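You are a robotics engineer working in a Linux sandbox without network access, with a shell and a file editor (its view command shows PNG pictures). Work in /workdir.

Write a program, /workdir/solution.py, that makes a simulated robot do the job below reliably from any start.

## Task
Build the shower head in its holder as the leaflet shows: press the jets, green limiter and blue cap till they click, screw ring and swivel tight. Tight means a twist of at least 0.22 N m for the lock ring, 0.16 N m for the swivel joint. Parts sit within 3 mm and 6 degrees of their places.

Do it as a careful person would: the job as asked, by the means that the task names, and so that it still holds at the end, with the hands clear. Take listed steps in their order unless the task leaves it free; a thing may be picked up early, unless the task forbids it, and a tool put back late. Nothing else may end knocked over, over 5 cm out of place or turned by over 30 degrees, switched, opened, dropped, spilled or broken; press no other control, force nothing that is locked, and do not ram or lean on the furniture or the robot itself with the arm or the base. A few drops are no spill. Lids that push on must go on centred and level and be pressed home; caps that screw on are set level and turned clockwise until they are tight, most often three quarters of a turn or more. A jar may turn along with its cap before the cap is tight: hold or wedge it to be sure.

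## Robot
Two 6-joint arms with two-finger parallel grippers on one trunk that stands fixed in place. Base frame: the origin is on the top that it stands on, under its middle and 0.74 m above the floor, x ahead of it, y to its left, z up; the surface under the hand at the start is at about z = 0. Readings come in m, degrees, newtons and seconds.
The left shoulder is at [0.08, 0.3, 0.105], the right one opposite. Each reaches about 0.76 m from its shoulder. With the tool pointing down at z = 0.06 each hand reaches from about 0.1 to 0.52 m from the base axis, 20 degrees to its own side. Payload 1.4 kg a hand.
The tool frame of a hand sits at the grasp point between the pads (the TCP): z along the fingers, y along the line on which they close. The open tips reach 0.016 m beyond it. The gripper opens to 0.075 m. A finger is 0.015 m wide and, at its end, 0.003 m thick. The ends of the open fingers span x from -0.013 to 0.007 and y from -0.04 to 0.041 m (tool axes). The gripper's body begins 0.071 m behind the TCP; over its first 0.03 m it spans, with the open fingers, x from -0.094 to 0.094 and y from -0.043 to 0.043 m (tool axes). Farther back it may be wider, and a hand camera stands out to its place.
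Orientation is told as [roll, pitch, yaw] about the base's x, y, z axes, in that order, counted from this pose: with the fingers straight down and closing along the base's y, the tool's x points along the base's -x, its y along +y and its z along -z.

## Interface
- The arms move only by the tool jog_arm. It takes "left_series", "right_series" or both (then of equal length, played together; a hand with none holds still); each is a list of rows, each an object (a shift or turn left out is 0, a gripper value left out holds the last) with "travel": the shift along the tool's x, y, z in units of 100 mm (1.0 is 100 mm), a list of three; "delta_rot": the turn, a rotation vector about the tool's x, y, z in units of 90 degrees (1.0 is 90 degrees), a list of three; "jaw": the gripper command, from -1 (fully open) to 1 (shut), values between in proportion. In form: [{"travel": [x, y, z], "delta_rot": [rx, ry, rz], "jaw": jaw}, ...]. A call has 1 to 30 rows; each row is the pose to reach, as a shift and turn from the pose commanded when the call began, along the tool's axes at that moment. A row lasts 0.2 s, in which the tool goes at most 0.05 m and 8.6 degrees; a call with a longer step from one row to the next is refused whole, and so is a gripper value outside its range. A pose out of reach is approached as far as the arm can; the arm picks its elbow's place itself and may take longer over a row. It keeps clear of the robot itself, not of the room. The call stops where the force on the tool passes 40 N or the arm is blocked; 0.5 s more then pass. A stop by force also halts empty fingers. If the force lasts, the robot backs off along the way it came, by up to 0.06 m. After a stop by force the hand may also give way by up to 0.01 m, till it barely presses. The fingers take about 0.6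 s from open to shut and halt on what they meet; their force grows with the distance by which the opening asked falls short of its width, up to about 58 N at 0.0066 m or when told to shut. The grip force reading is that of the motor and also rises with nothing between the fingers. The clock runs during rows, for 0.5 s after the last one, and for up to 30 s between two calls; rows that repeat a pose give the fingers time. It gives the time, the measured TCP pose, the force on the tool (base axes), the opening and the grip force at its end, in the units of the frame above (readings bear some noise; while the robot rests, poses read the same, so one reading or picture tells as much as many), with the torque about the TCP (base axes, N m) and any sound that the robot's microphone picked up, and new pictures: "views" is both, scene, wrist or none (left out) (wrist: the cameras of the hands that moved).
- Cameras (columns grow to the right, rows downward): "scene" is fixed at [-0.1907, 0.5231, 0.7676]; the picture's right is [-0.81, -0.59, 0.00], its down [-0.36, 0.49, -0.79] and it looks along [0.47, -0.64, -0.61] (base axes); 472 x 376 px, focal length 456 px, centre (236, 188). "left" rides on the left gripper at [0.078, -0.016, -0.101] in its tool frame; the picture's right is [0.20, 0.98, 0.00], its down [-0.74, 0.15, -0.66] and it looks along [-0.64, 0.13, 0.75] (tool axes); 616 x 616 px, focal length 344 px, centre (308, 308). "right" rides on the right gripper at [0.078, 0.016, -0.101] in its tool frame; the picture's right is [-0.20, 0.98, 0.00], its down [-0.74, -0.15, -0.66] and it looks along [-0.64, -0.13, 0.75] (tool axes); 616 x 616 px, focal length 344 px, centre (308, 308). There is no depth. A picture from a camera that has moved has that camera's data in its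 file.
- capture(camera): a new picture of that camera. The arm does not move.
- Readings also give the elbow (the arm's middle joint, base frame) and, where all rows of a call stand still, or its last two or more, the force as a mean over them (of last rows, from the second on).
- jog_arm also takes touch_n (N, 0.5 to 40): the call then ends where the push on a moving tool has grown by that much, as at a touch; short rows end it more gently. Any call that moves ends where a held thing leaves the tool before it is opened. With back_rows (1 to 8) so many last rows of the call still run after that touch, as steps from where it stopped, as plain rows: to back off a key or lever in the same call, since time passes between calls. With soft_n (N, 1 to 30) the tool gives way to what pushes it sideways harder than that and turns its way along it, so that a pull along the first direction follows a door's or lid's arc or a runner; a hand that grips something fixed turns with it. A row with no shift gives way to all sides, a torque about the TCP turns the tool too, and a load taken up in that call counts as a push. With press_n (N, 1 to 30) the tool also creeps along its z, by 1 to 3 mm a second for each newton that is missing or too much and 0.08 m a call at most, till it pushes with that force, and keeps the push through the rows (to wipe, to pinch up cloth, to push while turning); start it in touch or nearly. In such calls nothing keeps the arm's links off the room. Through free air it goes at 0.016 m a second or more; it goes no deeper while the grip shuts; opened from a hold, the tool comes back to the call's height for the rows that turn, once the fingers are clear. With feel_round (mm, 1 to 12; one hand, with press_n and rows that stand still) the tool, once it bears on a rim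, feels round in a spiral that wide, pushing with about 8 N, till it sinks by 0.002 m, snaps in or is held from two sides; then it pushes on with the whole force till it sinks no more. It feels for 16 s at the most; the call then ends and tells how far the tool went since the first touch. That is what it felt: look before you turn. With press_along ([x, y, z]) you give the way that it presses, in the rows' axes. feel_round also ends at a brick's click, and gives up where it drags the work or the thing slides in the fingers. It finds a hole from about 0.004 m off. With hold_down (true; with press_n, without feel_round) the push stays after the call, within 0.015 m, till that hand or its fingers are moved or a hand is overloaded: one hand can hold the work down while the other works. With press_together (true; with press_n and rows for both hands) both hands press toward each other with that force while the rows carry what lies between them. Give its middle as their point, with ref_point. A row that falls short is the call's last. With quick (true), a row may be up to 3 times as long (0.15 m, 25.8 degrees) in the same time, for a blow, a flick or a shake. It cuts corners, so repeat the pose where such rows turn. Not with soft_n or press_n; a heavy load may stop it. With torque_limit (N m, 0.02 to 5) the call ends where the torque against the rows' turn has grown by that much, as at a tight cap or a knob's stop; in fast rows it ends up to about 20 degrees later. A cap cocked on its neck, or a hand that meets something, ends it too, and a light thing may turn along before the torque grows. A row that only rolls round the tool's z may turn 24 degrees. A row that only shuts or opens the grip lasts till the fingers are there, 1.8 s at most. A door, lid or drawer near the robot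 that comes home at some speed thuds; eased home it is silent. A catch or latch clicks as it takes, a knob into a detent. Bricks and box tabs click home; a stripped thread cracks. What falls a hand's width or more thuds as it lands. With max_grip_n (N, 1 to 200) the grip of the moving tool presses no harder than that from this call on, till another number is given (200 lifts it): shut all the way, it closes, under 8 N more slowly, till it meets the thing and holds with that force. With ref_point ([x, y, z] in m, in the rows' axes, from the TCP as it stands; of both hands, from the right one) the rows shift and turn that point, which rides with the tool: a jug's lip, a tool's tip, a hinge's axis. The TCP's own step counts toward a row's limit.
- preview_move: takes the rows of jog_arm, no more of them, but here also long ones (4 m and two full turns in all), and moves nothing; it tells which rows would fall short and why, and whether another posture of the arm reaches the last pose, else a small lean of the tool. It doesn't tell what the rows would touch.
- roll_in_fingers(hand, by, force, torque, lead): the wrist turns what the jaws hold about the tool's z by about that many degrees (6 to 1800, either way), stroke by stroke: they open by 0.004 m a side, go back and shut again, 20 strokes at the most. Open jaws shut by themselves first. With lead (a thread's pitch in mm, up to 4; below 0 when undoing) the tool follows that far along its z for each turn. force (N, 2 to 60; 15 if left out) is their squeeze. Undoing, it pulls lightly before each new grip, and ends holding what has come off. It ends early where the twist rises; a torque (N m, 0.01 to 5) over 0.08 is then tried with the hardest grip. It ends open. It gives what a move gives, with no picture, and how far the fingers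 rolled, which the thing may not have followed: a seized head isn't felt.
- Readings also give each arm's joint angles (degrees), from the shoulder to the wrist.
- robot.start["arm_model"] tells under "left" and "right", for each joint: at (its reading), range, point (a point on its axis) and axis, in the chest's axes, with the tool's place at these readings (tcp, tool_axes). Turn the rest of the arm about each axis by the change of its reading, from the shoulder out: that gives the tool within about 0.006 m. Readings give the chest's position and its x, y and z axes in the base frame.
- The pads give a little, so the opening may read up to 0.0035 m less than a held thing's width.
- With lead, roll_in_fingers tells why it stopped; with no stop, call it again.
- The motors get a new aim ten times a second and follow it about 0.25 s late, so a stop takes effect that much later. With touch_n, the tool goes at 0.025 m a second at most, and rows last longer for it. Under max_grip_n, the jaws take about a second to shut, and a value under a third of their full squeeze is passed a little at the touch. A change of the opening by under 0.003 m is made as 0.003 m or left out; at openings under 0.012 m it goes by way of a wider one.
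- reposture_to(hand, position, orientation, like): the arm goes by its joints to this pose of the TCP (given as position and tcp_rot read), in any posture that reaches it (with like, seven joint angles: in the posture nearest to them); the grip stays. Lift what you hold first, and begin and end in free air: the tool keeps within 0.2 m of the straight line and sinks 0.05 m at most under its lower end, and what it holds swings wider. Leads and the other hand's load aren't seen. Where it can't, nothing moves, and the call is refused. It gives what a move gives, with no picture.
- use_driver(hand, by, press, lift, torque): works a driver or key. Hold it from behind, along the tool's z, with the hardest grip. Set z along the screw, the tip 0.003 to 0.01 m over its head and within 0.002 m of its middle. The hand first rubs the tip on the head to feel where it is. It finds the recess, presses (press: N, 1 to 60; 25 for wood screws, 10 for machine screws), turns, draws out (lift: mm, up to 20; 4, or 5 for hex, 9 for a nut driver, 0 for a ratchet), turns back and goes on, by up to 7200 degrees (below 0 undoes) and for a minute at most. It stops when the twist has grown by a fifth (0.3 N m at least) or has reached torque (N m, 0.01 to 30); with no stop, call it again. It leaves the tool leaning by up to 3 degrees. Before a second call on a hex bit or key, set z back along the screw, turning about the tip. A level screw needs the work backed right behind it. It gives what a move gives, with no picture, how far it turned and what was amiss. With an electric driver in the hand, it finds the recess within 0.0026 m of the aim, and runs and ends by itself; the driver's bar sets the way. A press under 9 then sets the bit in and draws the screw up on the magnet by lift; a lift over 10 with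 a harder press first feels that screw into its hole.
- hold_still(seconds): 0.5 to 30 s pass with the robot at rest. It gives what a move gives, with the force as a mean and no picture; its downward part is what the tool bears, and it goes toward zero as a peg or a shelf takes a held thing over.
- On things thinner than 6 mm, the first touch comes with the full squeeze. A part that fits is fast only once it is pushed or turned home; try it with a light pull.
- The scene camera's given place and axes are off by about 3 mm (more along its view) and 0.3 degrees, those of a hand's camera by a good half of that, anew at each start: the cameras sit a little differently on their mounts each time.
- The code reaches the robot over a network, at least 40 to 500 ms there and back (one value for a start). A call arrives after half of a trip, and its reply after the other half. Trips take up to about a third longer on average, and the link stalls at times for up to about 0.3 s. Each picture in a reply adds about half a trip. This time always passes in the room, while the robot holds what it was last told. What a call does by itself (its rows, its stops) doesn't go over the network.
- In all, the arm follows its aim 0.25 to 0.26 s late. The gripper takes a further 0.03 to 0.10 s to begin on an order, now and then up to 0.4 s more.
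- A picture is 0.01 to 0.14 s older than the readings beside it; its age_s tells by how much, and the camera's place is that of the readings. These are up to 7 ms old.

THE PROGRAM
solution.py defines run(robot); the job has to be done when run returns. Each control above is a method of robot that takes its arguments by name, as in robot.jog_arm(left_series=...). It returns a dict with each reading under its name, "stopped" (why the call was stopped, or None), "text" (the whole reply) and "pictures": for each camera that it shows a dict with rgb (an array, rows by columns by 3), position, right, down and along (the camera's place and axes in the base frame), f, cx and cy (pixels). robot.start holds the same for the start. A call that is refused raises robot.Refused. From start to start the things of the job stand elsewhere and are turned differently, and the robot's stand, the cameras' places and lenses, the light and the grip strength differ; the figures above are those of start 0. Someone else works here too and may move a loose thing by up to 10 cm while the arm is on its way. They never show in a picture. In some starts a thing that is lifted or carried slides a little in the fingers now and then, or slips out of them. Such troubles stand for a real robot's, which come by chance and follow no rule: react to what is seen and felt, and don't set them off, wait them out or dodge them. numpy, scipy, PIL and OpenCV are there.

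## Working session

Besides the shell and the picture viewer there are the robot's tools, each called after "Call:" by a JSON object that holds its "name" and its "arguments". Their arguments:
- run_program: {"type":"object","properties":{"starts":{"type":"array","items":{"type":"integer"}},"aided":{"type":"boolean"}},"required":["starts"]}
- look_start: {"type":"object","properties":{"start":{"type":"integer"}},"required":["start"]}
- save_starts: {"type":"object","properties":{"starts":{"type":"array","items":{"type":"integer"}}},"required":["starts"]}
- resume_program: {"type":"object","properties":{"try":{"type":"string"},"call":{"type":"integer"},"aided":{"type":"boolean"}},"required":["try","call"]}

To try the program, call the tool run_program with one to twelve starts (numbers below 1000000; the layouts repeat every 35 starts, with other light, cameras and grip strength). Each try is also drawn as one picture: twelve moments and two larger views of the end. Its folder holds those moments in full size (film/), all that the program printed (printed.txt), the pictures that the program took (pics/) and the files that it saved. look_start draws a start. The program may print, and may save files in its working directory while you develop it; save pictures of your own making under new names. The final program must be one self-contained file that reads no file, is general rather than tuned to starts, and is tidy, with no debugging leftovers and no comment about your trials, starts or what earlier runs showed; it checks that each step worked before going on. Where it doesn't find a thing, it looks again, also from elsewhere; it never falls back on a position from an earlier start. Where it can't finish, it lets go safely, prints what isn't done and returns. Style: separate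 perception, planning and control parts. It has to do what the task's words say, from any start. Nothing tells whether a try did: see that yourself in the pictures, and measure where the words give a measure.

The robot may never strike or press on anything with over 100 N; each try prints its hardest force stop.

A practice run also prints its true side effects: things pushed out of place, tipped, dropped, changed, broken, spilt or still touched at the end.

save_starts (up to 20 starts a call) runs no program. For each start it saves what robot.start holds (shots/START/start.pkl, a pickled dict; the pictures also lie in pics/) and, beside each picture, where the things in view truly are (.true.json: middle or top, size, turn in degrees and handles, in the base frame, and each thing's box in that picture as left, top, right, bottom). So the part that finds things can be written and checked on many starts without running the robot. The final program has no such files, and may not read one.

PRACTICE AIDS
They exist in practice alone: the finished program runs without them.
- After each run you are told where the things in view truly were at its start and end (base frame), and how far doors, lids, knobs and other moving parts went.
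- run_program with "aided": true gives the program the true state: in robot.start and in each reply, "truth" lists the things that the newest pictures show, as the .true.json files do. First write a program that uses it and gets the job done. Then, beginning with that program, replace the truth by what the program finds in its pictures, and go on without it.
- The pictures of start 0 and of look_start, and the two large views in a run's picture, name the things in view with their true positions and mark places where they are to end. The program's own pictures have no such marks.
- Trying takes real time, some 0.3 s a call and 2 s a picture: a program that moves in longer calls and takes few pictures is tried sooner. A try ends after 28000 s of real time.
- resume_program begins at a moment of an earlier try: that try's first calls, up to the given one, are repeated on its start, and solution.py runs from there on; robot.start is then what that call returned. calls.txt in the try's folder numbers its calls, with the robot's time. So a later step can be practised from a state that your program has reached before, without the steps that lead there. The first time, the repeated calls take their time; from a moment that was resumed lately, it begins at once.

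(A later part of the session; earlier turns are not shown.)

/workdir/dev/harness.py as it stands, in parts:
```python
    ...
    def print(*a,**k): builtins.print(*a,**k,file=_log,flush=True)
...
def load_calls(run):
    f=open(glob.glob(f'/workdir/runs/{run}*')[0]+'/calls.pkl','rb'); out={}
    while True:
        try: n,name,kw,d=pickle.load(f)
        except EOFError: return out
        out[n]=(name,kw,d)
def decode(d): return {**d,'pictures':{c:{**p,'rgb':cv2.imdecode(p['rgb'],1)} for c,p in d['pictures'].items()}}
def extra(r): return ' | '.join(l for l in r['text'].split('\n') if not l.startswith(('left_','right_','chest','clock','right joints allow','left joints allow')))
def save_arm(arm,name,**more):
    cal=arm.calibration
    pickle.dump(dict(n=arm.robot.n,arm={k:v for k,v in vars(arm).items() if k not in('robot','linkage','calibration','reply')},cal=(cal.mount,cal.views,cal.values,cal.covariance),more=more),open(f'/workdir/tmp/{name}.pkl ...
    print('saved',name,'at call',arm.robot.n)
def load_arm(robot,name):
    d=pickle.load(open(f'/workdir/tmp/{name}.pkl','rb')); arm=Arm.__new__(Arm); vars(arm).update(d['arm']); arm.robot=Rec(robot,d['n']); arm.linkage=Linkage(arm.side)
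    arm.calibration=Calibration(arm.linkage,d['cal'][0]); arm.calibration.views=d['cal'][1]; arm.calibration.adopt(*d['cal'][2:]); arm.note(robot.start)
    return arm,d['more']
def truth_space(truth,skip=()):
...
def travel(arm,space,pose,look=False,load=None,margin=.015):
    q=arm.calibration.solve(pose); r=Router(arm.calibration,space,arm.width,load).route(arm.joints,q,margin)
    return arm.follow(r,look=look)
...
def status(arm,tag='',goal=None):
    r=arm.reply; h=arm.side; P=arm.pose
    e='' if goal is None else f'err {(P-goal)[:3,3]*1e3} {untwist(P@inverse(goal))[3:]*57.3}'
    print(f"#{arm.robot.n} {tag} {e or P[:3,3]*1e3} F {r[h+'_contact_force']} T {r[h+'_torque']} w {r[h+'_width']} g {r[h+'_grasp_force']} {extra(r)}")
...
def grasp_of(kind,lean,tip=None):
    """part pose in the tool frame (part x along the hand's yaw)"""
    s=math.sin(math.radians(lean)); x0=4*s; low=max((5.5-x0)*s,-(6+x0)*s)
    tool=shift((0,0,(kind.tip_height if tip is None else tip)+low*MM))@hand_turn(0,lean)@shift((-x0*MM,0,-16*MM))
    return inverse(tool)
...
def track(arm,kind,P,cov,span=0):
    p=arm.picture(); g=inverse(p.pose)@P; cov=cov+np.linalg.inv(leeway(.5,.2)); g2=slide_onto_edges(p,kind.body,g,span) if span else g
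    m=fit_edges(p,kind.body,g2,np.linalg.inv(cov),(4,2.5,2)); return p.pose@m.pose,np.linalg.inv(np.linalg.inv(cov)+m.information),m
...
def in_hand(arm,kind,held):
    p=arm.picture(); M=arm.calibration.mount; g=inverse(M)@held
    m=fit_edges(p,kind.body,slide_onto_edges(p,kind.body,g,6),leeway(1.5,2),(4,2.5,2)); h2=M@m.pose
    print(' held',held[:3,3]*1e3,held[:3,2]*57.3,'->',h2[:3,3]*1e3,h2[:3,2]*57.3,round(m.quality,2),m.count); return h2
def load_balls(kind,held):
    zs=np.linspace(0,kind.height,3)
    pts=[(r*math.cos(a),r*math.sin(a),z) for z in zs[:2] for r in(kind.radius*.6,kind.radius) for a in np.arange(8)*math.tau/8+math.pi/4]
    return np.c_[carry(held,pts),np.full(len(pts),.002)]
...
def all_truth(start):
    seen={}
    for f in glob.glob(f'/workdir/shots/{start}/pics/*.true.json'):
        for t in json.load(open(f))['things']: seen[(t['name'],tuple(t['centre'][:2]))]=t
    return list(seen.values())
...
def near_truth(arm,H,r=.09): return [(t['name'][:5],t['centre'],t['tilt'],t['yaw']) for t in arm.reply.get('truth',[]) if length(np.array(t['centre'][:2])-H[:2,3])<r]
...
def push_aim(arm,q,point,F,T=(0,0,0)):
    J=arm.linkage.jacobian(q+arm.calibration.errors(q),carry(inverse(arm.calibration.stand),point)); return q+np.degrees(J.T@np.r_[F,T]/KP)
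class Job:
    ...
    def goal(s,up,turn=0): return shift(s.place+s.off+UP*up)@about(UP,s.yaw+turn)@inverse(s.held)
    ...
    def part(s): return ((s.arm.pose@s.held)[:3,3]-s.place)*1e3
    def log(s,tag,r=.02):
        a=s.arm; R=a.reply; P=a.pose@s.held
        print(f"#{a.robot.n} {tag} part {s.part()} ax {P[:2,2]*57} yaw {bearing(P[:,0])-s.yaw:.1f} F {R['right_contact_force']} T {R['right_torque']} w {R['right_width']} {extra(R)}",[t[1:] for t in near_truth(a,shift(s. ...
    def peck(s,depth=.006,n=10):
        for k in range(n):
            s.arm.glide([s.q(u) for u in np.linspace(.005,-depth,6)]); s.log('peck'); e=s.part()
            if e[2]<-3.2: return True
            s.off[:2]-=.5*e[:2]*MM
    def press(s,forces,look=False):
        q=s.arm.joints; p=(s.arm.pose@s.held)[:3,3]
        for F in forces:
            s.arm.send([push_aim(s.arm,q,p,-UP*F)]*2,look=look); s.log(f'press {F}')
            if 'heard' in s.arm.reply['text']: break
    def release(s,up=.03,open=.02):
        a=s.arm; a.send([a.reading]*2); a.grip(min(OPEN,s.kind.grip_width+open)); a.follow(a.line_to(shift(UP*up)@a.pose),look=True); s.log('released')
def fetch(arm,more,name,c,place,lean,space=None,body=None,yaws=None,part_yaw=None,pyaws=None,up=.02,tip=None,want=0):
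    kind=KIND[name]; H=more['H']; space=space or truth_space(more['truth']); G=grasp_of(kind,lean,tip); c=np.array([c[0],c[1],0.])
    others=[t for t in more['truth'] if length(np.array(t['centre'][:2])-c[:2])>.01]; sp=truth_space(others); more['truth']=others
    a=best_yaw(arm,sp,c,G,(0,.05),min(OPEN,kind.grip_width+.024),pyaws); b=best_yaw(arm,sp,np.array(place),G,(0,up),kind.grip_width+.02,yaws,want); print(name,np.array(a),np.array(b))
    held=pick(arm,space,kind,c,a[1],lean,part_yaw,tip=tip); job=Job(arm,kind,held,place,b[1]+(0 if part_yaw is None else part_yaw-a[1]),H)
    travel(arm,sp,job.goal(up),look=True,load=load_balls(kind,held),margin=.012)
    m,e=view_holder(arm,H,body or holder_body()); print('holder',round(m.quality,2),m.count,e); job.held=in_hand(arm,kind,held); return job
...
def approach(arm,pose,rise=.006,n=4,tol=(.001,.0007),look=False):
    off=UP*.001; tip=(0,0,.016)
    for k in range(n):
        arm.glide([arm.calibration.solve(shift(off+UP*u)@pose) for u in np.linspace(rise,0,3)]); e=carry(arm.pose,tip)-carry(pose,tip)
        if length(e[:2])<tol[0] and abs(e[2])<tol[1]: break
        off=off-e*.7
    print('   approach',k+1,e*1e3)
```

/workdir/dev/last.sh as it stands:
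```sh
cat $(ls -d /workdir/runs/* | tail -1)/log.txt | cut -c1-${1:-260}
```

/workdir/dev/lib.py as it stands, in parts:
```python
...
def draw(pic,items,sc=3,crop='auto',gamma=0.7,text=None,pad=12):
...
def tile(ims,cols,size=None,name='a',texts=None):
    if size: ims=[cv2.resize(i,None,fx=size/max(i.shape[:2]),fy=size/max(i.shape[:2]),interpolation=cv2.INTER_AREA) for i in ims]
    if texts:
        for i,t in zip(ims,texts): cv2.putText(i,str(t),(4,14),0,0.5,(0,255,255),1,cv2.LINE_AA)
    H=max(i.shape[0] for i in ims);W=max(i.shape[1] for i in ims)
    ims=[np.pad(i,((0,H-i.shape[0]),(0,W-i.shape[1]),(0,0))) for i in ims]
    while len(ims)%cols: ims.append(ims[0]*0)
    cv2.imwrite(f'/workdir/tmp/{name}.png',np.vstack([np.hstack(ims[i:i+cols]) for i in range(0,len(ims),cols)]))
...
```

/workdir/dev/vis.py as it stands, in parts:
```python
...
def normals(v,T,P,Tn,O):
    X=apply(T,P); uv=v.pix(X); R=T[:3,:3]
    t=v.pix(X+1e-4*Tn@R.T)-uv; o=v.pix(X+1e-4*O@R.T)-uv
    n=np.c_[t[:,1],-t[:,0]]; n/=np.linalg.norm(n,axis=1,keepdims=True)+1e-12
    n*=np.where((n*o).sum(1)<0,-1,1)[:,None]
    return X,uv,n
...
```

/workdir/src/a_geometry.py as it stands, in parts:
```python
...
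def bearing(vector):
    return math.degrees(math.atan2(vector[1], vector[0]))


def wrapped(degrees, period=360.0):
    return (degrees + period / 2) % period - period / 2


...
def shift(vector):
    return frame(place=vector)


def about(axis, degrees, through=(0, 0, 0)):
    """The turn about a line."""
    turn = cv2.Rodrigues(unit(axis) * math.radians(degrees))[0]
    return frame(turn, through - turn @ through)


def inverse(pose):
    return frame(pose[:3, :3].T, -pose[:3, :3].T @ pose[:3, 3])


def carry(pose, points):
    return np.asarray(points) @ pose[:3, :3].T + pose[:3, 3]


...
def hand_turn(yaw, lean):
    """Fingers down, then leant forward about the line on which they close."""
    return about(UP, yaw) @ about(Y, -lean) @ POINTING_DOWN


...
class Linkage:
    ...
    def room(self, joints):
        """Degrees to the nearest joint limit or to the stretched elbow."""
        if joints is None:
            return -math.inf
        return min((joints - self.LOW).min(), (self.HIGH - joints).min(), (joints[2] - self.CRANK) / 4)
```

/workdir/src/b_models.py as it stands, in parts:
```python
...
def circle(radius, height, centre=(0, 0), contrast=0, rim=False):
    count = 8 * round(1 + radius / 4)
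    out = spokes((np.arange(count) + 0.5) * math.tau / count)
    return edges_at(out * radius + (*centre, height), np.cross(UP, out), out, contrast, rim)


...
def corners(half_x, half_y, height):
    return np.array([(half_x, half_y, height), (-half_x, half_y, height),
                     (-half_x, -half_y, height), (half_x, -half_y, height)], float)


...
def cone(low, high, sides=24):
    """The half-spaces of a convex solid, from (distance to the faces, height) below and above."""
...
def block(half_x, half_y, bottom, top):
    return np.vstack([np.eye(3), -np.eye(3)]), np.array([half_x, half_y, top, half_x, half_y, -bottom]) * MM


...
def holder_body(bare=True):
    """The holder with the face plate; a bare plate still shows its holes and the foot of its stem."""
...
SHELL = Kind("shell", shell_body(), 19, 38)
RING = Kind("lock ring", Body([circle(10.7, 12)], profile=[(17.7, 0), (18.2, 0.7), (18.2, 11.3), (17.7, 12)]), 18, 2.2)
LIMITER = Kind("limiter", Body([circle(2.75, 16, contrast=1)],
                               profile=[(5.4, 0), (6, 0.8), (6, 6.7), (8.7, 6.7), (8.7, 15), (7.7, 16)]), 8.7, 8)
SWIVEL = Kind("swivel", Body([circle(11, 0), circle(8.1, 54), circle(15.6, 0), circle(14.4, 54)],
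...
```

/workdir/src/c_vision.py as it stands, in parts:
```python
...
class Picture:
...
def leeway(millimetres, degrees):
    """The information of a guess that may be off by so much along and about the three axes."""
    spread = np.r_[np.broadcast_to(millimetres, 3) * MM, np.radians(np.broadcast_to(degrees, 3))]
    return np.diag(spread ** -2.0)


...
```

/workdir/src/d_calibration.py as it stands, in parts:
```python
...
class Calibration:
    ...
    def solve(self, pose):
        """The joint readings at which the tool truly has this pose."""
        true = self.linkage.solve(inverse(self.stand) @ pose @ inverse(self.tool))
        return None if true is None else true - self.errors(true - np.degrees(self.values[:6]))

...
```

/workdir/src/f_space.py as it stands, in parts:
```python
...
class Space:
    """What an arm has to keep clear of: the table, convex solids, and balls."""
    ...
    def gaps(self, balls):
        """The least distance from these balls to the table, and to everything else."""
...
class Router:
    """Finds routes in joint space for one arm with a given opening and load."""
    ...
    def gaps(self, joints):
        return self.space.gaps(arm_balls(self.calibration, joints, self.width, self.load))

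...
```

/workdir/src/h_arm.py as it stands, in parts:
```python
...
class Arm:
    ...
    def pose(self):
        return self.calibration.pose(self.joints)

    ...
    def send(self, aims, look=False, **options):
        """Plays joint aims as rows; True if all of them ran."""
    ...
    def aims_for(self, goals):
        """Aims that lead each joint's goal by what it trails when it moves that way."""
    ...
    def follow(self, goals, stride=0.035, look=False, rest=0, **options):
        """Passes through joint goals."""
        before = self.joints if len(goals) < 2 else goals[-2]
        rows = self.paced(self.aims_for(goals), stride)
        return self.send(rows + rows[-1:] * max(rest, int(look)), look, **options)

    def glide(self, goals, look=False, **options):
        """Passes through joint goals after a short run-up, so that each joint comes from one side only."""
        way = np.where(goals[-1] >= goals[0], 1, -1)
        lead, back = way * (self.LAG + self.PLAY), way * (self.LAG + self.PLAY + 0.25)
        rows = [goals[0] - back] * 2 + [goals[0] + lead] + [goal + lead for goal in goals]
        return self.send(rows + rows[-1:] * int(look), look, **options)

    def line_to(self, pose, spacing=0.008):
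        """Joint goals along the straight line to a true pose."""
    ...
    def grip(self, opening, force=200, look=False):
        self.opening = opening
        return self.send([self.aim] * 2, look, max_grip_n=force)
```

```bash
cd /workdir; cat >> dev/harness.py <<'E'
def built_space(more,top):
    sp=truth_space(more['truth']); H=more['H']
    ex=Space([([block(60,60,0,36),cone((60,35.5),(12.5,57),4),cone((19,50),(19,80),12),cone((10 if top<100 else 18,80),(10 if top<100 else 18,top),12)],H)],sp.balls)
    sp.firsts=np.r_[sp.firsts,ex.firsts[1:]-1+len(sp.limits)]; sp.normals=np.vstack([sp.normals,ex.normals[1:]]); sp.limits=np.r_[sp.limits,ex.limits[1:]]; return sp
def screw(job,span,limit,pitch=.002):
    arm=job.arm; total=0
    for stroke in range(14):
        job.off=job.part()*MM
        qs=[job.q(-pitch*t/360,-t) for t in range(5,span+1,5)]
        ok=arm.send([push_aim(arm,a,job.place,-UP*3) for a in arm.aims_for(qs)],look=True,torque_limit=limit); job.log('turned')
        turned=wrapped(job.yaw-bearing((arm.pose@job.held)[:,0])); job.off*=0; job.place[2]-=pitch*turned/360; total+=turned
        if not ok: print('total',total); return turned
        arm.send([arm.reading]*2); arm.grip(job.kind.grip_width+.014); arm.follow([job.q(.003,t) for t in range(10-span,1,10)])
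        approach(arm,job.goal(0),.003); arm.grip(0)
def tighten(job,turned,limit,step=2):
    arm=job.arm; job.off=job.part()*MM
    for turn in np.arange(-turned,-turned-45,-step):
        q=job.q(0,turn); arm.send([push_aim(arm,arm.aims_for([q])[0],job.place,-UP*3)]*2,look=True); print(f'{turn:.0f}',arm.reply['right_torque'][2],arm.width,extra(arm.reply),[t[3] for t in near_truth(arm,job.H,.02) if t[0]==job.tname],end='; ')
        if arm.reply['right_torque'][2]>limit or 'heard' in arm.reply['text']: break
    print()
E
sed -i 's/(8.7, 15), (7.7, 16)\]), 8.7, 8)/(8.7, 15), (7.7, 16)]), 8.7, 9.3)/; s/(17.7, 12)\]), 18, 2.2)/(17.7, 12)]), 18, 3.5)/' src/b_models.py
cat > solution.py <<'E'
exec(open('/workdir/dev/harness.py').read())
def run(robot):
    arm,more=load_arm(robot,'ringtight18'); H=more['H']; sp=truth_space(more['truth'])
    job=Job(arm,RING,grasp_of(RING,15,.0045),carry(H,(0,0,.068)),58,H); tighten(job,104,.5,3); job.release()
    job=fetch(arm,more,'flow limiter',(.179,-.552),carry(H,(0,0,.094)),15,up=.012,body=holder_body(False))
    job.peck(); job.press((6,9,12,15,18,21,24)); job.release()
    save_arm(arm,'lim18',**more)
    sw=[t for t in more['truth'] if 'swivel' in t['name']][0]; more['truth']=[t for t in more['truth'] if t is not sw]; sp=built_space(more,104); R=Router(arm.calibration,sp,.05)
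    P=shift(sw['centre'])@about(UP,sw['yaw'])@about(Y,sw['tilt'])@shift((0,0,-.027))
    for yaw in(sw['yaw'],sw['yaw']+180):
        for lean in range(-45,56,5):
            T=shift(carry(P,(0,0,.047)))@hand_turn(yaw,lean)@shift((0,0,-.010)); q=arm.calibration.solve(T)
            if q is not None and arm.linkage.room(q)>0: print(yaw,lean,q,np.array(R.gaps(q))*1e3)
E
```

```text
(no output)
```

Call:
{"name": "resume_program", "arguments": {"try": "021_start18", "call": 272, "aided": true}}

```text
start 18: the program ran to its end; ended at 493 s after 32 calls; force stops 0; side effects: none; picture: runs/022_start18/film.png
truly, at the start (base frame, m): water spreader middle [0.291, 0.082, 0.007], turned -106.0 degrees; back shell middle [0.327, -0.649, 0.024], turned -5.0 degrees; grit filter middle [0.252, -0.099, 0.011], turned -1.0 degrees; jet insert middle [0.472, -0.317, 0.01], turned 177.0 degrees; jet insert middle [0.34, -0.027, 0.01], turned 34.0 degrees; jet insert middle [0.432, -0.168, 0.01], turned -76.0 degrees; jet insert middle [0.411, -0.001, 0.01], turned 146.0 degrees; lock ring middle [0.234, -0.419, 0.006], turned -162.0 degrees; flow limiter middle [0.179, -0.552, 0.008], turned -127.0 degrees; swivel joint middle [0.154, -0.356, 0.016], turned -60.0 degrees; dust cap middle [0.236, -0.169, 0.009], turned 133.0 degrees; shower face plate middle [0.36, -0.308, 0.053], turned -90.0 degrees; leaflet middle [0.615, -0.281, 0.133], turned -92.0 degrees
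truly, at the end (base frame, m): back shell middle [0.36, -0.308, 0.044], turned -1.0 degrees; grit filter middle [0.252, -0.099, 0.011], turned -1.0 degrees; lock ring middle [0.36, -0.308, 0.074], turned -94.0 degrees; flow limiter middle [0.36, -0.308, 0.096], turned -64.0 degrees; swivel joint middle [0.154, -0.356, 0.016], turned -60.0 degrees; dust cap middle [0.236, -0.169, 0.009], turned 133.0 degrees; shower face plate middle [0.36, -0.308, 0.053], turned -91.0 degrees; leaflet middle [0.615, -0.281, 0.133], turned -92.0 degrees
```

```bash
cd /workdir; sh dev/last.sh 400
```

```text
-104 0.04 0.0346  [-83.0]; -107 0.19 0.0346  [-84.0]; -110 0.17 0.0344  [-86.0]; -113 0.18 0.034  [-86.0]; -116 -0.04 0.0333  [-86.0]; -119 0.06 0.0325  [-85.0]; -122 0.24 0.0325  [-87.0]; -125 0.29 0.0323  [-88.0]; -128 0.19 0.0323  [-91.0]; -131 0.47 0.0323  [-92.0]; -134 0.69 0.0323  [-94.0]; 
#286 released part [ 0.34 -1.71 28.77] ax [0.14 1.23] yaw -130.2 F [-0.2, 0.3, -0.4] T [0.02, -0.01, 0.0] w 0.0562  [([0.36, -0.308, 0.074], 0, -94.0)]
flow limiter [ 16.   -64.72  25.85] [14.14 -1.53 21.58]
   approach 2 [ 0.42 -0.58  0.68]
 low [ 179.64 -553.11    0.08] 0.84 70
 held [ 4.45 -0.37 26.59] [-14.86  -0.01 -55.34] -> [ 4.05 -0.14 26.48] [-14.69   0.23 -55.38] 0.86 42
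holder 0.83 103 [0.3  0.68 0.01 0.02 0.07 0.27]
 held [ 4.05 -0.14 26.48] [-14.69   0.23 -55.38] -> [ 4.52 -0.04 25.92] [-14.95   0.22 -55.32] 0.83 43
#295 peck part [-0.66  1.71 -0.49] ax [ 0.26 -0.03] yaw 0.2 F [1.8, 1.1, 7.1] T [0.0, 0.08, 0.01] w 0.016  [([0.358, -0.306, 0.102], 0, -64.0)]
#296 peck part [ 0.24 -0.37 -5.07] ax [0.06 0.08] yaw -0.1 F [0.3, 0.0, 4.7] T [0.0, 0.07, 0.0] w 0.0158  [([0.36, -0.308, 0.097], 0, -64.0)]
#297 press 6 part [ 0.36  0.94 -5.26] ax [0.09 0.13] yaw 0.2 F [0.3, 0.6, 5.1] T [-0.03, -0.06, 0.02] w 0.0158  [([0.36, -0.308, 0.097], 0, -64.0)]
#298 press 9 part [ 0.21  0.05 -5.57] ax [0.19 0.13] yaw -0.0 F [0.1, -0.3, 7.9] T [0.01, -0.02, -0.01] w 0.0158  [([0.36, -0.308, 0.097], 0, -64.0)]
#299 press 12 part [ 0.37  0.79 -5.79] ax [0.29 0.25] yaw 0.0 F [-0.1, 0.0, 11.1] T [0.07, -0.05, 0.0] w 0.016  [([0.36, -0.308, 0.097], 0, -64.0)]
#300 press 15 part [ 0.23  0.25 -6.1 ] ax [0.39 0.12] yaw -0.0 F [-1.2, 0.4, 13.3] T [-0.05, -0.06, 0.02] w 0.016  [([0.36, -0.308, 0.097], 0, -64.0)]
#301 press 18 part [ 0.26  0.46 -7.42] ax [0.58 0.12] yaw -0.0 F [0.3, 0.3, 16.8] T [0.02, -0.13, -0.03] w 0.016 heard: snap [([0.36, -0.308, 0.096], 0, -64.0)]
#304 released part [ 1.02  0.41 24.25] ax [0.15 0.24] yaw 0.1 F [-1.0, -0.4, -0.6] T [-0.01, -0.01, -0.01] w 0.0378  [([0.36, -0.308, 0.096], 0, -64.0)]
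saved lim18 at call 304
-60.0 -45 [-47.14  29.1  118.31  78.53  83.86   9.42] [ 4.48 12.68]
-60.0 -40 [-46.73  24.22 120.91  75.78  84.4   10.42] [ 6.96 12.62]
-60.0 -35 [-46.25  19.25 123.57  73.07  85.02  11.45] [ 7.04 14.35]
-60.0 -30 [-45.68  14.19 126.28  70.41  85.71  12.53] [ 7.16 21.07]
-60.0 -25 [-45.     9.03 129.04  67.83  86.49  13.66] [ 7.32 21.64]
-60.0 -20 [-44.2    3.77 131.83  65.34  87.38  14.85] [ 7.54 21.95]
-60.0 -15 [-43.26  -1.59 134.64  62.97  88.39  16.12] [ 7.79 22.6 ]
-60.0 -10 [-42.14  -7.06 137.45  60.75  89.56  17.49] [ 8.09 23.28]
-60.0 -5 [-40.8  -12.64 140.25  58.7   90.91  18.98] [ 8.43 23.07]
-60.0 0 [-39.2  -18.33 143.03  56.87  92.49  20.62] [ 8.8 22.7]
-60.0 5 [-37.28 -24.12 145.76  55.3   94.35  22.45] [ 8.47 22.29]
-60.0 10 [-34.94 -30.01 148.43  54.03  96.58  24.51] [ 8.18 21.85]
-60.0 15 [-32.06 -35.96 151.01  53.12  99.26  26.9 ] [ 7.92 19.92]
-60.0 20 [-28.5  -41.9  153.48  52.64 102.52  29.7 ] [ 7.7  13.18]
-60.0 25 [-24.05 -47.74 155.81  52.67 106.53  33.08] [7.53 7.34]
-60.0 30 [-18.46 -53.25 157.96  53.3  111.47  37.25] [7.4  2.63]
-60.0 35 [-11.44 -58.06 159.89  54.65 117.52  42.6 ] [ 7.32 -0.69]
-60.0 40 [ -2.76 -61.55 161.56  56.85 124.74  49.67] [ 7.28 -2.4 ]
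-60.0 45 [  7.58 -62.68 162.91  60.09 132.82  59.38] [ 7.29 -2.4 ]
-60.0 50 [ 19.15 -60.   163.93  64.5  140.83  72.9 ] [ 7.34 -6.32]
-60.0 55 [ 30.98 -52.1  164.72  69.75 147.11  91.05] [ -2.82 -13.72]
120.0 -45 [ 63.35 -21.12 169.06  62.07 128.35 -47.57] [  4.47 -49.76]
120.0 -40 [ 56.71 -32.47 168.45  65.96 127.08 -57.18] [  6.96 -49.87]
120.0 -35 [ 48.25 -42.27 167.32  68.67 124.95 -68.48] [  7.03 -56.81]
120.0 -30 [ 37.95 -49.76 165.84  69.94 121.56 -81.17] [  7.15 -58.79]
120.0 -25 [ 26.24 -54.34 164.15  70.   116.8  -94.4 ] [  7.32 -52.1 ]
120.0 -20 [  14.13  -55.81  162.32   69.47  111.09 -107.04] [  7.53 -42.94]
```

```bash
cd /workdir; cat > solution.py <<'E'
exec(open('/workdir/dev/harness.py').read())
def run(robot):
    arm,more=load_arm(robot,'lim18'); H=more['H']; sp0=built_space(more,104)
    sw=[t for t in more['truth'] if 'swivel' in t['name']][0]; more['truth']=[t for t in more['truth'] if t is not sw]; sp=built_space(more,104)
    P=shift(sw['centre'])@about(UP,sw['yaw'])@about(Y,sw['tilt'])@shift((0,0,-.027))
    T=shift(carry(P,(0,0,.047)))@hand_turn(sw['yaw'],-38)@shift((0,0,-.010)); G=inverse(T)@P; cov=np.linalg.inv(leeway((2,6,6),(4,1,1))); arm.opening=.06
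    goal=lambda up:shift(UP*up)@P@inverse(G)
    travel(arm,sp0,goal(.05),look=True); P,cov,m=track(arm,SWIVEL,P,cov,12); print(P[:3,3]*1e3,m.quality,m.count)
    arm.follow(arm.line_to(goal(.015)),look=True); P,cov,m=track(arm,SWIVEL,P,cov); print(P[:3,3]*1e3,m.quality,m.count)
    approach(arm,goal(0)); held=inverse(arm.pose)@P; arm.grip(0); arm.follow(arm.line_to(goal(.06)),look=True); held=in_hand(arm,SWIVEL,held); status(arm)
    held=held@about(UP,0); x=(inverse(held))[:3,1]; print(bearing(x))
    job=Job(arm,SWIVEL,held,(.34,-.52,0),-38-bearing(x)+90,H); print(job.goal(0)[:3,:3])
    travel(arm,sp,job.goal(.02),look=True,load=load_balls(SWIVEL,held)); job.held=in_hand(arm,SWIVEL,held); job.log('over')
    arm.glide([job.q(u) for u in np.linspace(.01,-.003,6)],look=True); job.log('set'); job.release(.04,.03)
    c=job.place+job.part()*MM; more['truth'].append(dict(sw,centre=[c[0],c[1],.027],name='swivel up',size=[.032,.032,.054]))
    job=fetch(arm,more,'swivel joint',c,carry(H,(0,0,.104)),15,up=.012,body=holder_body(False),want=60,space=sp)
    save_arm(arm,'swheld18',held=job.held,yaw=job.yaw,**more)
    for u in np.arange(0,-.04,-.004):
        arm.follow(arm.line_to(job.goal(u),.004),look=True); job.log(round(u*1e3))
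        if job.part()[2]>u*1e3+3: break
    job.place[2]+=job.part()[2]*MM
    t=screw(job,110,.15); tighten(job,t,1.0); job.release(.03)
    save_arm(arm,'swivel18',**more)
E
```

```text
(no output)
```

Call:
{"name": "resume_program", "arguments": {"try": "022_start18", "call": 304, "aided": true}}

```text
start 18: the program ran to its end; ended at 742 s after 119 calls; force stops 0; side effects: none; picture: runs/023_start18/film.png
truly, at the start (base frame, m): water spreader middle [0.291, 0.082, 0.007], turned -106.0 degrees; back shell middle [0.327, -0.649, 0.024], turned -5.0 degrees; grit filter middle [0.252, -0.099, 0.011], turned -1.0 degrees; jet insert middle [0.472, -0.317, 0.01], turned 177.0 degrees; jet insert middle [0.34, -0.027, 0.01], turned 34.0 degrees; jet insert middle [0.432, -0.168, 0.01], turned -76.0 degrees; jet insert middle [0.411, -0.001, 0.01], turned 146.0 degrees; lock ring middle [0.234, -0.419, 0.006], turned -162.0 degrees; flow limiter middle [0.179, -0.552, 0.008], turned -127.0 degrees; swivel joint middle [0.154, -0.356, 0.016], turned -60.0 degrees; dust cap middle [0.236, -0.169, 0.009], turned 133.0 degrees; shower face plate middle [0.36, -0.308, 0.053], turned -90.0 degrees; leaflet middle [0.615, -0.281, 0.133], turned -92.0 degrees
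truly, at the end (base frame, m): back shell middle [0.36, -0.308, 0.044], turned -1.0 degrees; grit filter middle [0.252, -0.099, 0.011], turned -1.0 degrees; lock ring middle [0.36, -0.308, 0.074], turned -94.0 degrees; swivel joint middle [0.36, -0.308, 0.111], turned -131.0 degrees; dust cap middle [0.236, -0.169, 0.009], turned 133.0 degrees; shower face plate middle [0.36, -0.308, 0.053], turned -91.0 degrees; leaflet middle [0.615, -0.281, 0.133], turned -92.0 degrees
```

```bash
cd /workdir; sh dev/last.sh 900
```

```text
[ 140.3  -331.75   18.38] 0.526836327633048 216
[ 140.32 -332.21   18.4 ] 0.49574494609969116 193
   approach 4 [-0.3   1.45 -0.58]
 held [37.14 -0.33 36.51] [-46.19  -0.2  -33.91] -> [37.04 -0.78 36.36] [-45.69   1.23 -34.56] 0.57 169
#312  [ 170.42 -383.56   79.12] F [0.3, 0.7, -1.5] T [-0.03, -0.03, 0.01] w 0.0295 g 57.1 
89.82708729176208
[[-0.46  0.62  0.64]
 [ 0.38  0.79 -0.48]
 [-0.8   0.02 -0.6 ]]
 held [37.04 -0.78 36.36] [-45.69   1.23 -34.56] -> [37.14  0.05 36.43] [-45.69   0.02 -34.58] 0.56 168
#313 over part [-6.84  5.89 13.86] ax [ 0.65 -1.71] yaw 0.4 F [1.1, -1.9, -0.8] T [0.05, 0.04, 0.0] w 0.0295  [([0.335, -0.516, 0.04], 3, 143.0)]
#314 set part [ 1.88 -0.37  0.9 ] ax [-0.49  0.4 ] yaw 0.3 F [-0.3, 0.5, 2.7] T [0.04, 0.0, -0.05] w 0.0295  [([0.343, -0.521, 0.027], 1, 143.0)]
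#317 released part [ 1.86  0.98 42.47] ax [-0.56  0.46] yaw 0.3 F [-0.3, -0.3, -0.8] T [-0.01, -0.02, 0.0] w 0.0604  [([0.343, -0.521, 0.027], 0, 143.0)]
swivel joint [ 16.   -37.85  19.41] [15.7  48.47  8.51]
   approach 2 [ 0.11  0.37 -0.33]
 low [ 342.08 -520.83    0.74] 0.44 186
 held [11.94 -0.43 57.58] [-15.04   0.11 -55.29] -> [11.87 -0.12 57.46] [-15.08   0.4  -55.28] 0.48 139
holder 0.73 94 [ 0.17  1.39  0.13 -0.18  0.04  0.07]
 held [11.87 -0.12 57.46] [-15.08   0.4  -55.28] -> [11.96 -0.03 56.71] [-13.87   0.65 -55.59] 0.77 140
saved swheld18 at call 325
#326 0 part [-1.18  1.   -3.18] ax [0.79 0.14] yaw 0.2 F [-0.1, -0.6, 0.1] T [0.03, 0.0, 0.02] w 0.0291  [([0.36, -0.307, 0.127], 2, -131.0)]
#327 -4 part [-2.08  0.56 -8.38] ax [0.96 0.2 ] yaw 0.1 F [2.3, 0.9, -0.6] T [-0.05, 0.03, -0.02] w 0.0291  [([0.359, -0.307, 0.121], 2, -130.0)]
#328 -8 part [ -1.74   0.44 -10.07] ax [0.34 0.23] yaw 0.1 F [1.4, 1.0, 0.3] T [-0.05, 0.02, -0.01] w 0.0291  [([0.359, -0.307, 0.12], 2, -130.0)]
#329 -12 part [ -1.03  -0.91 -13.52] ax [0.18 0.36] yaw 0.1 F [1.6, -0.3, 1.1] T [0.08, 0.14, 0.0] w 0.0291  [([0.36, -0.308, 0.116], 0, -131.0)]
#330 -16 part [ -0.96  -0.94 -13.7 ] ax [0.11 0.29] yaw 0.1 F [2.7, 0.0, 4.5] T [0.03, 0.21, 0.0] w 0.0291  [([0.36, -0.308, 0.116], 0, -131.0)]
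#331 -20 part [  0.03  -0.96 -13.69] ax [-0.83  0.25] yaw -0.1 F [0.8, 0.1, 4.7] T [-0.12, 0.21, -0.03] w 0.0291  [([0.36, -0.308, 0.116], 0, -131.0)]
#332 turned part [-0.39  1.83 -0.58] ax [ 0.23 -0.08] yaw -109.3 F [-0.5, -0.8, 4.3] T [0.11, 0.09, 0.1] w 0.0291  [([0.36, -0.308, 0.116], 0, 120.0)]
   approach 1 [-0.37  0.9   0.55]
#338 turned part [ 0.29 -0.61  0.1 ] ax [0.31 0.34] yaw -109.5 F [-0.3, -1.3, 4.0] T [0.08, -0.02, -0.01] w 0.0274  [([0.36, -0.308, 0.115], 0, 7.0)]
   approach 1 [-0.58 -0.48  0.51]
#344 turned part [-0.33  0.6  -0.  ] ax [0.01 0.13] yaw -109.4 F [-1.4, -0.3, 2.9] T [-0.11, 0.29, 0.05] w 0.0291  [([0.36, -0.308, 0.115], 0, -102.0)]
   approach 1 [-0.19  0.03  0.22]
#350 turned part [-0.73  0.58 -0.08] ax [ 0.45 -0.09] yaw -109.7 F [-1.0, -1.7, 3.3] T [0.13, 0.21, 0.06] w 0.0274  [([0.36, -0.308, 0.114], 0, 143.0)]
   approach 2 [-0.29  0.02  0.03]
#357 turned part [ 0.02 -0.11 -0.48] ax [0.16 0.22] yaw -109.8 F [-1.4, -2.5, 3.1] T [0.14, -0.03, 0.05] w 0.0291  [([0.36, -0.308, 0.114], 0, 34.0)]
   approach 4 [0.29 0.31 0.52]
#366 turned part [-0.02  0.01 -0.27] ax [0.34 0.34] yaw -109.5 F [-0.2, -0.7, 3.6] T [0.11, 0.24, 0.06] w 0.0281  [([0.36, -0.308, 0.113], 0, -77.0)]
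   approach 4 [-0.51 -0.06 -0.87]
#375 turned part [ 0.51 -0.24 -1.12] ax [-0.01  0.13] yaw -109.8 F [-1.1, -0.3, 1.8] T [0.08, -0.26, 0.05] w 0.0289  [([0.36, -0.308, 0.113], 0, 174.0)]
   approach 1 [-0.81  0.46  0.36]
#381 turned part [ 0.2   0.35 -0.06] ax [0.2  0.39] yaw -109.6 F [-2.1, -0.3, 3.2] T [0.01, 0.0, 0.07] w 0.0287  [([0.36, -0.308, 0.112], 0, 63.0)]
   approach 4 [-0.07  0.52 -1.  ]
#390 turned part [ 0.37 -1.07 -1.89] ax [-0.03  0.5 ] yaw -109.7 F [-0.2, -2.1, 1.8] T [0.06, 0.11, 0.06] w 0.0289  [([0.36, -0.308, 0.111], 0, -46.0)]
   approach 2 [-0.25  0.53 -0.29]
#397 turned part [ 0.54 -1.75 -0.29] ax [-0.21  0.37] yaw -72.4 F [-0.1, 0.6, 0.0] T [0.04, 0.05, -0.08] w 0.0291 stopped in row 16 (right hand): the torque grew by the amount asked; the commanded pose is now the measured one [([0.36, -0.309, 0.111], 0, -119.0)]
total 1058.645491834805
-72 -0.07 0.0291  [-119.0]; -74 0.23 0.0291  [-120.0]; -76 0.27 0.0291  [-121.0]; -78 0.27 0.0291  [-123.0]; -80 0.31 0.0291  [-125.0]; -82 0.28 0.0291  [-127.0]; -84 0.27 0.0291  [-128.0]; -86 0.37 0.0291  [-130.0]; -88 0.61 0.0291  [-131.0]; -90 0.64 0.0291  [-131.0]; -92 0.6 0.0291  [-131.0]; -94 0.54 0.0291  [-131.0]; -96 0.46 0.0291  [-131.0]; -98 0.5 0.0291  [-131.0]; -100 0.5 0.0289  [-131.0]; -102 0.4 0.0289  [-131.0]; -104 0.46 0.0289  [-131.0]; -106 0.51 0.0287  [-131.0]; -108 0.09 0.0281  [-131.0]; -110 -0.01 0.0276  [-131.0]; -112 0.2 0.0274  [-131.0]; -114 0.41 0.0274  [-131.0]; -116 0.55 0.0274  [-131.0]; 
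#423 released part [-0.78 -0.54 30.59] ax [ 0.52 -0.73] yaw -112.3 F [-0.7, -0.3, -1.0] T [0.02, -0.03, -0.02] w 0.0503  [([0.36, -0.308, 0.111], 0, -131.0)]
saved swivel18 at call 423
```

```bash
cd /workdir; cat > solution.py <<'E'
exec(open('/workdir/dev/harness.py').read())
def run(robot):
    arm,more=load_arm(robot,'swivel18'); H=more['H']; sp=built_space(more,138)
    import dev_patch
E
cat > solution.py <<'E'
exec(open('/workdir/dev/harness.py').read())
_ts=truth_space
def run(robot):
    arm,more=load_arm(robot,'swivel18'); H=more['H']
    more['truth'].append(dict(name='tower',centre=[H[0,3],H[1,3],.07],size=[.036,.036,.138],yaw=0))
    job=fetch(arm,more,'grit filter',(.252,-.099),carry(H,(0,0,.138)),20,up=.012,body=holder_body(False))
    job.peck()
    for u in np.arange(-.008,-.02,-.002):
        arm.follow(arm.line_to(job.goal(u),.004),look=True); job.log(round(u*1e3))
        if job.part()[2]>u*1e3+3: break
    job.release(.025)
    save_arm(arm,'filter18',**more)
    job=fetch(arm,more,'dust cap',(.236,-.169),carry(H,(0,0,.138)),20,up=.025,body=holder_body(False))
    save_arm(arm,'capheld18',held=job.held,yaw=job.yaw,**more)
    for u in np.arange(.016,-.03,-.003):
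        arm.follow(arm.line_to(job.goal(u),.004),look=True); job.log(round(u*1e3))
        if job.part()[2]>u*1e3+3: break
    job.press((6,9,12,15,18,21,24),True); job.release()
E
```

```text
(no output)
```

Call:
{"name": "resume_program", "arguments": {"try": "023_start18", "call": 423, "aided": true}}

```text
start 18: the program ran to its end; ended at 807 s after 43 calls; force stops 0; side effects: none; picture: runs/024_start18/film.png
truly, at the start (base frame, m): water spreader middle [0.291, 0.082, 0.007], turned -106.0 degrees; back shell middle [0.327, -0.649, 0.024], turned -5.0 degrees; grit filter middle [0.252, -0.099, 0.011], turned -1.0 degrees; jet insert middle [0.472, -0.317, 0.01], turned 177.0 degrees; jet insert middle [0.34, -0.027, 0.01], turned 34.0 degrees; jet insert middle [0.432, -0.168, 0.01], turned -76.0 degrees; jet insert middle [0.411, -0.001, 0.01], turned 146.0 degrees; lock ring middle [0.234, -0.419, 0.006], turned -162.0 degrees; flow limiter middle [0.179, -0.552, 0.008], turned -127.0 degrees; swivel joint middle [0.154, -0.356, 0.016], turned -60.0 degrees; dust cap middle [0.236, -0.169, 0.009], turned 133.0 degrees; shower face plate middle [0.36, -0.308, 0.053], turned -90.0 degrees; leaflet middle [0.615, -0.281, 0.133], turned -92.0 degrees
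truly, at the end (base frame, m): back shell middle [0.36, -0.308, 0.044], turned -1.0 degrees; lock ring middle [0.36, -0.308, 0.074], turned -94.0 degrees; swivel joint middle [0.36, -0.308, 0.111], turned -131.0 degrees; dust cap middle [0.36, -0.308, 0.142], turned 95.0 degrees; leaflet middle [0.615, -0.281, 0.133], turned -92.0 degrees
```

```bash
cd /workdir; sh dev/last.sh 200
```

```text
grit filter [16.   46.31 26.79] [16.   -1.53 18.82]
   approach 4 [ 0.65 -0.56  0.97]
 low [253.39 -98.03   0.36] 0.86 80
 held [ 6.38  1.32 30.53] [-19.04   0.09 -54.04] -> [ 5.55  0.29 30.23] [-18.98  -0.65 -54.06] 0.84 44
holder 0.85 92 [-0.06 -0.36 -0.01 -0.02  0.   -0.01]
 held [ 5.55  0.29 30.23] [-18.98  -0.65 -54.06] -> [ 5.66  0.37 30.19] [-19.1   -1.03 -54.01] 0.83 44
#434 peck part [ 0.06 -0.54 -6.62] ax [ 0.07 -0.19] yaw 0.7 F [1.4, 0.0, 1.4] T [0.0, 0.01, -0.04] w 0.0139  [([0.359, -0.308, 0.143], 0, -48.0)]
#435 -8 part [ 0.13 -0.65 -8.11] ax [-0.2  -0.08] yaw 0.1 F [2.1, -1.0, 0.2] T [0.0, 0.06, 0.01] w 0.0139  [([0.359, -0.308, 0.142], 0, -49.0)]
#436 -10 part [  0.32  -0.47 -12.18] ax [0.08 0.2 ] yaw 0.3 F [0.0, -0.2, 0.4] T [0.01, -0.01, -0.01] w 0.0139  [([0.359, -0.308, 0.137], 1, -49.0)]
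#437 -12 part [  0.6   -0.14 -12.35] ax [-0.28  0.15] yaw 0.3 F [2.2, 0.3, 0.7] T [0.0, 0.01, 0.0] w 0.0139  [([0.359, -0.308, 0.137], 1, -49.0)]
#438 -14 part [  0.61  -0.14 -12.36] ax [-0.27  0.14] yaw 0.2 F [-0.3, -0.3, 3.1] T [0.0, 0.03, 0.01] w 0.0139  [([0.359, -0.308, 0.137], 1, -49.0)]
#439 -16 part [  0.49  -0.24 -12.71] ax [-0.3   0.14] yaw 0.2 F [0.5, -1.5, 5.7] T [0.04, 0.0, 0.02] w 0.0139  [([0.359, -0.308, 0.137], 1, -49.0)]
#442 released part [ 0.19 -0.67 11.03] ax [-0.12  0.3 ] yaw 0.4 F [-1.3, 0.0, -1.3] T [-0.06, -0.01, 0.0] w 0.035  [([0.359, -0.308, 0.137], 0, -49.0)]
saved filter18 at call 442
dust cap [16.   36.66 29.69] [13.36 -1.53 17.44]
   approach 4 [ 0.1   0.13 -0.32]
 low [ 238.49 -167.81    0.09] 0.84 80
 held [ 3.73 -0.6  22.37] [-18.89  -0.25 -54.1 ] -> [ 3.67  0.04 22.26] [-19.33  -0.18 -53.94] 0.97 39
holder 0.85 85 [ 0.23 -0.76 -0.1   0.02  0.09 -0.09]
 held [ 3.67  0.04 22.26] [-19.33  -0.18 -53.94] -> [ 3.78  0.05 22.18] [-18.8   -0.04 -54.13] 0.95 39
saved capheld18 at call 452
#453 16 part [-0.57  1.31 14.81] ax [ 0.28 -0.36] yaw 0.3 F [2.4, -1.5, 0.2] T [-0.01, 0.0, -0.03] w 0.0348  [([0.359, -0.307, 0.163], 1, 95.0)]
#454 13 part [-1.88 -0.19 12.44] ax [0.29 0.12] yaw 0.2 F [0.5, 0.0, 0.4] T [0.05, 0.01, 0.0] w 0.0348  [([0.357, -0.308, 0.16], 0, 95.0)]
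#455 10 part [-0.87 -0.1   8.34] ax [0.29 0.12] yaw 0.2 F [1.6, 0.1, 0.8] T [0.0, 0.07, 0.01] w 0.0348  [([0.358, -0.308, 0.156], 0, 95.0)]
#456 7 part [-0.64  0.59  5.99] ax [ 0.18 -0.12] yaw 0.2 F [1.4, -0.2, 0.7] T [-0.03, 0.01, 0.01] w 0.0348  [([0.358, -0.307, 0.154], 0, 95.0)]
#457 4 part [-1.37  0.97  3.04] ax [0.29 0.02] yaw 0.3 F [1.8, -0.3, 0.9] T [-0.04, 0.0, -0.01] w 0.0348  [([0.358, -0.307, 0.151], 0, 95.0)]
#458 1 part [-0.91 -0.58  0.22] ax [0.29 0.21] yaw 0.1 F [1.3, -0.1, 1.1] T [0.04, 0.02, -0.01] w 0.0348  [([0.358, -0.308, 0.148], 0, 95.0)]
#459 -2 part [-0.26 -0.21 -1.57] ax [-0.21 -0.02] yaw 0.0 F [0.4, 1.0, 1.2] T [-0.06, 0.03, 0.06] w 0.0348  [([0.359, -0.308, 0.146], 0, 94.0)]
#460 -5 part [ 0.53 -0.08 -4.49] ax [-0.11 -0.12] yaw 0.0 F [-0.5, 0.1, 3.5] T [-0.01, 0.03, 0.03] w 0.0348  [([0.36, -0.308, 0.143], 0, 94.0)]
#461 -8 part [ 0.62 -0.27 -4.3 ] ax [-1.1  -0.02] yaw 0.1 F [0.9, -0.7, 3.1] T [0.0, 0.04, 0.03] w 0.0348  [([0.36, -0.308, 0.143], 1, 95.0)]
#462 press 6 part [ 0.23 -0.37 -4.63] ax [-0.99  0.04] yaw 0.2 F [0.6, 0.1, 4.8] T [-0.04, 0.01, -0.03] w 0.0348  [([0.359, -0.308, 0.143], 1, 95.0)]
#463 press 9 part [ 0.63  0.29 -5.82] ax [-0.99 -0.08] yaw 0.1 F [1.8, 0.2, 9.5] T [-0.03, 0.19, -0.01] w 0.0348 heard: snap [([0.36, -0.308, 0.142], 1, 95.0)]
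#466 released part [ 0.52 -0.82 23.81] ax [-0.94  0.04] yaw 0.4 F [-0.8, -0.4, -1.8] T [-0.05, -0.04, 0.01] w 0.0557  [([0.36, -0.308, 0.142], 0, 95.0)]
```

```bash
cd /workdir; cat > tmp/t1.py <<'E'
exec(open('/workdir/dev/harness.py').read())
a=cv2.imread('runs/024_start18/film.png'); print(a.shape)
C=load_calls('023'); ims=[draw(Picture(decode(C[n][2])['pictures']['right']),[],sc=1,crop=(150,100,470,420),text=str(n)) for n in(306,312,317,325,423)]
C=load_calls('024'); ims+=[draw(Picture(decode(C[n][2])['pictures']['right']),[],sc=1,crop=(150,100,470,420),text=str(n)) for n in(433,442,466)]
tile(ims,4)
E
python3 tmp/t1.py
```

```text
(1000, 1280, 3)
```

View /workdir/tmp/a.png

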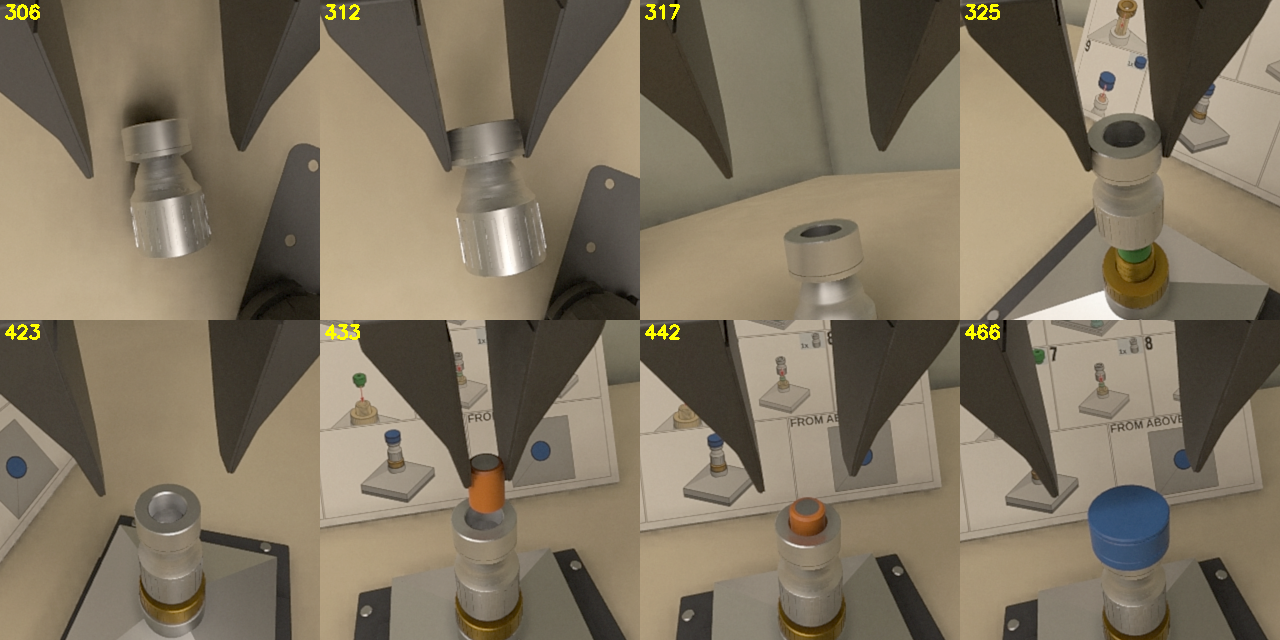

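```bash
cd /workdir
cat > tmp/t1.py <<'E'
exec(open('/workdir/dev/harness.py').read())
col={'jet insert':(160,160,0),'water spreader':(255,255,255),'back shell':(150,150,150),'lock ring':(0,170,220),'flow limiter':(0,180,0),'swivel joint':(200,120,200),'grit filter':(0,100,255),'dust cap':(255,60,0),'shower face plate':(20,20,20),'leaflet':(230,230,230)}
ims=[]
for s in range(35):
    im=np.full((150,230,3),(110,140,160),np.uint8); px=lambda p:(int(100-p[1]*150),int(142-p[0]*150))
    T=all_truth(s)
    for b in((.06,.3),(.06,-.3),(0,0)): cv2.circle(im,px(b),6,(60,60,60),-1)
    for t in T:
        P=shift(t['centre'])@about(UP,t['yaw']); h=np.array(t['size'])/2
        if 'plate' in t['name']: h=np.array([.09,.074])
        cv2.fillConvexPoly(im,np.array([px(p) for p in carry(P,corners(max(h[0],.012),max(h[1],.012),0))]),col[t['name']])
    cv2.putText(im,f'{s} ({len(T)})',(2,12),0,.45,(0,0,0),1,cv2.LINE_AA); im[0]=0; im[:,0]=0; ims.append(im)
tile(ims,6)
E
python3 tmp/t1.py
```

```text
(no output)
```

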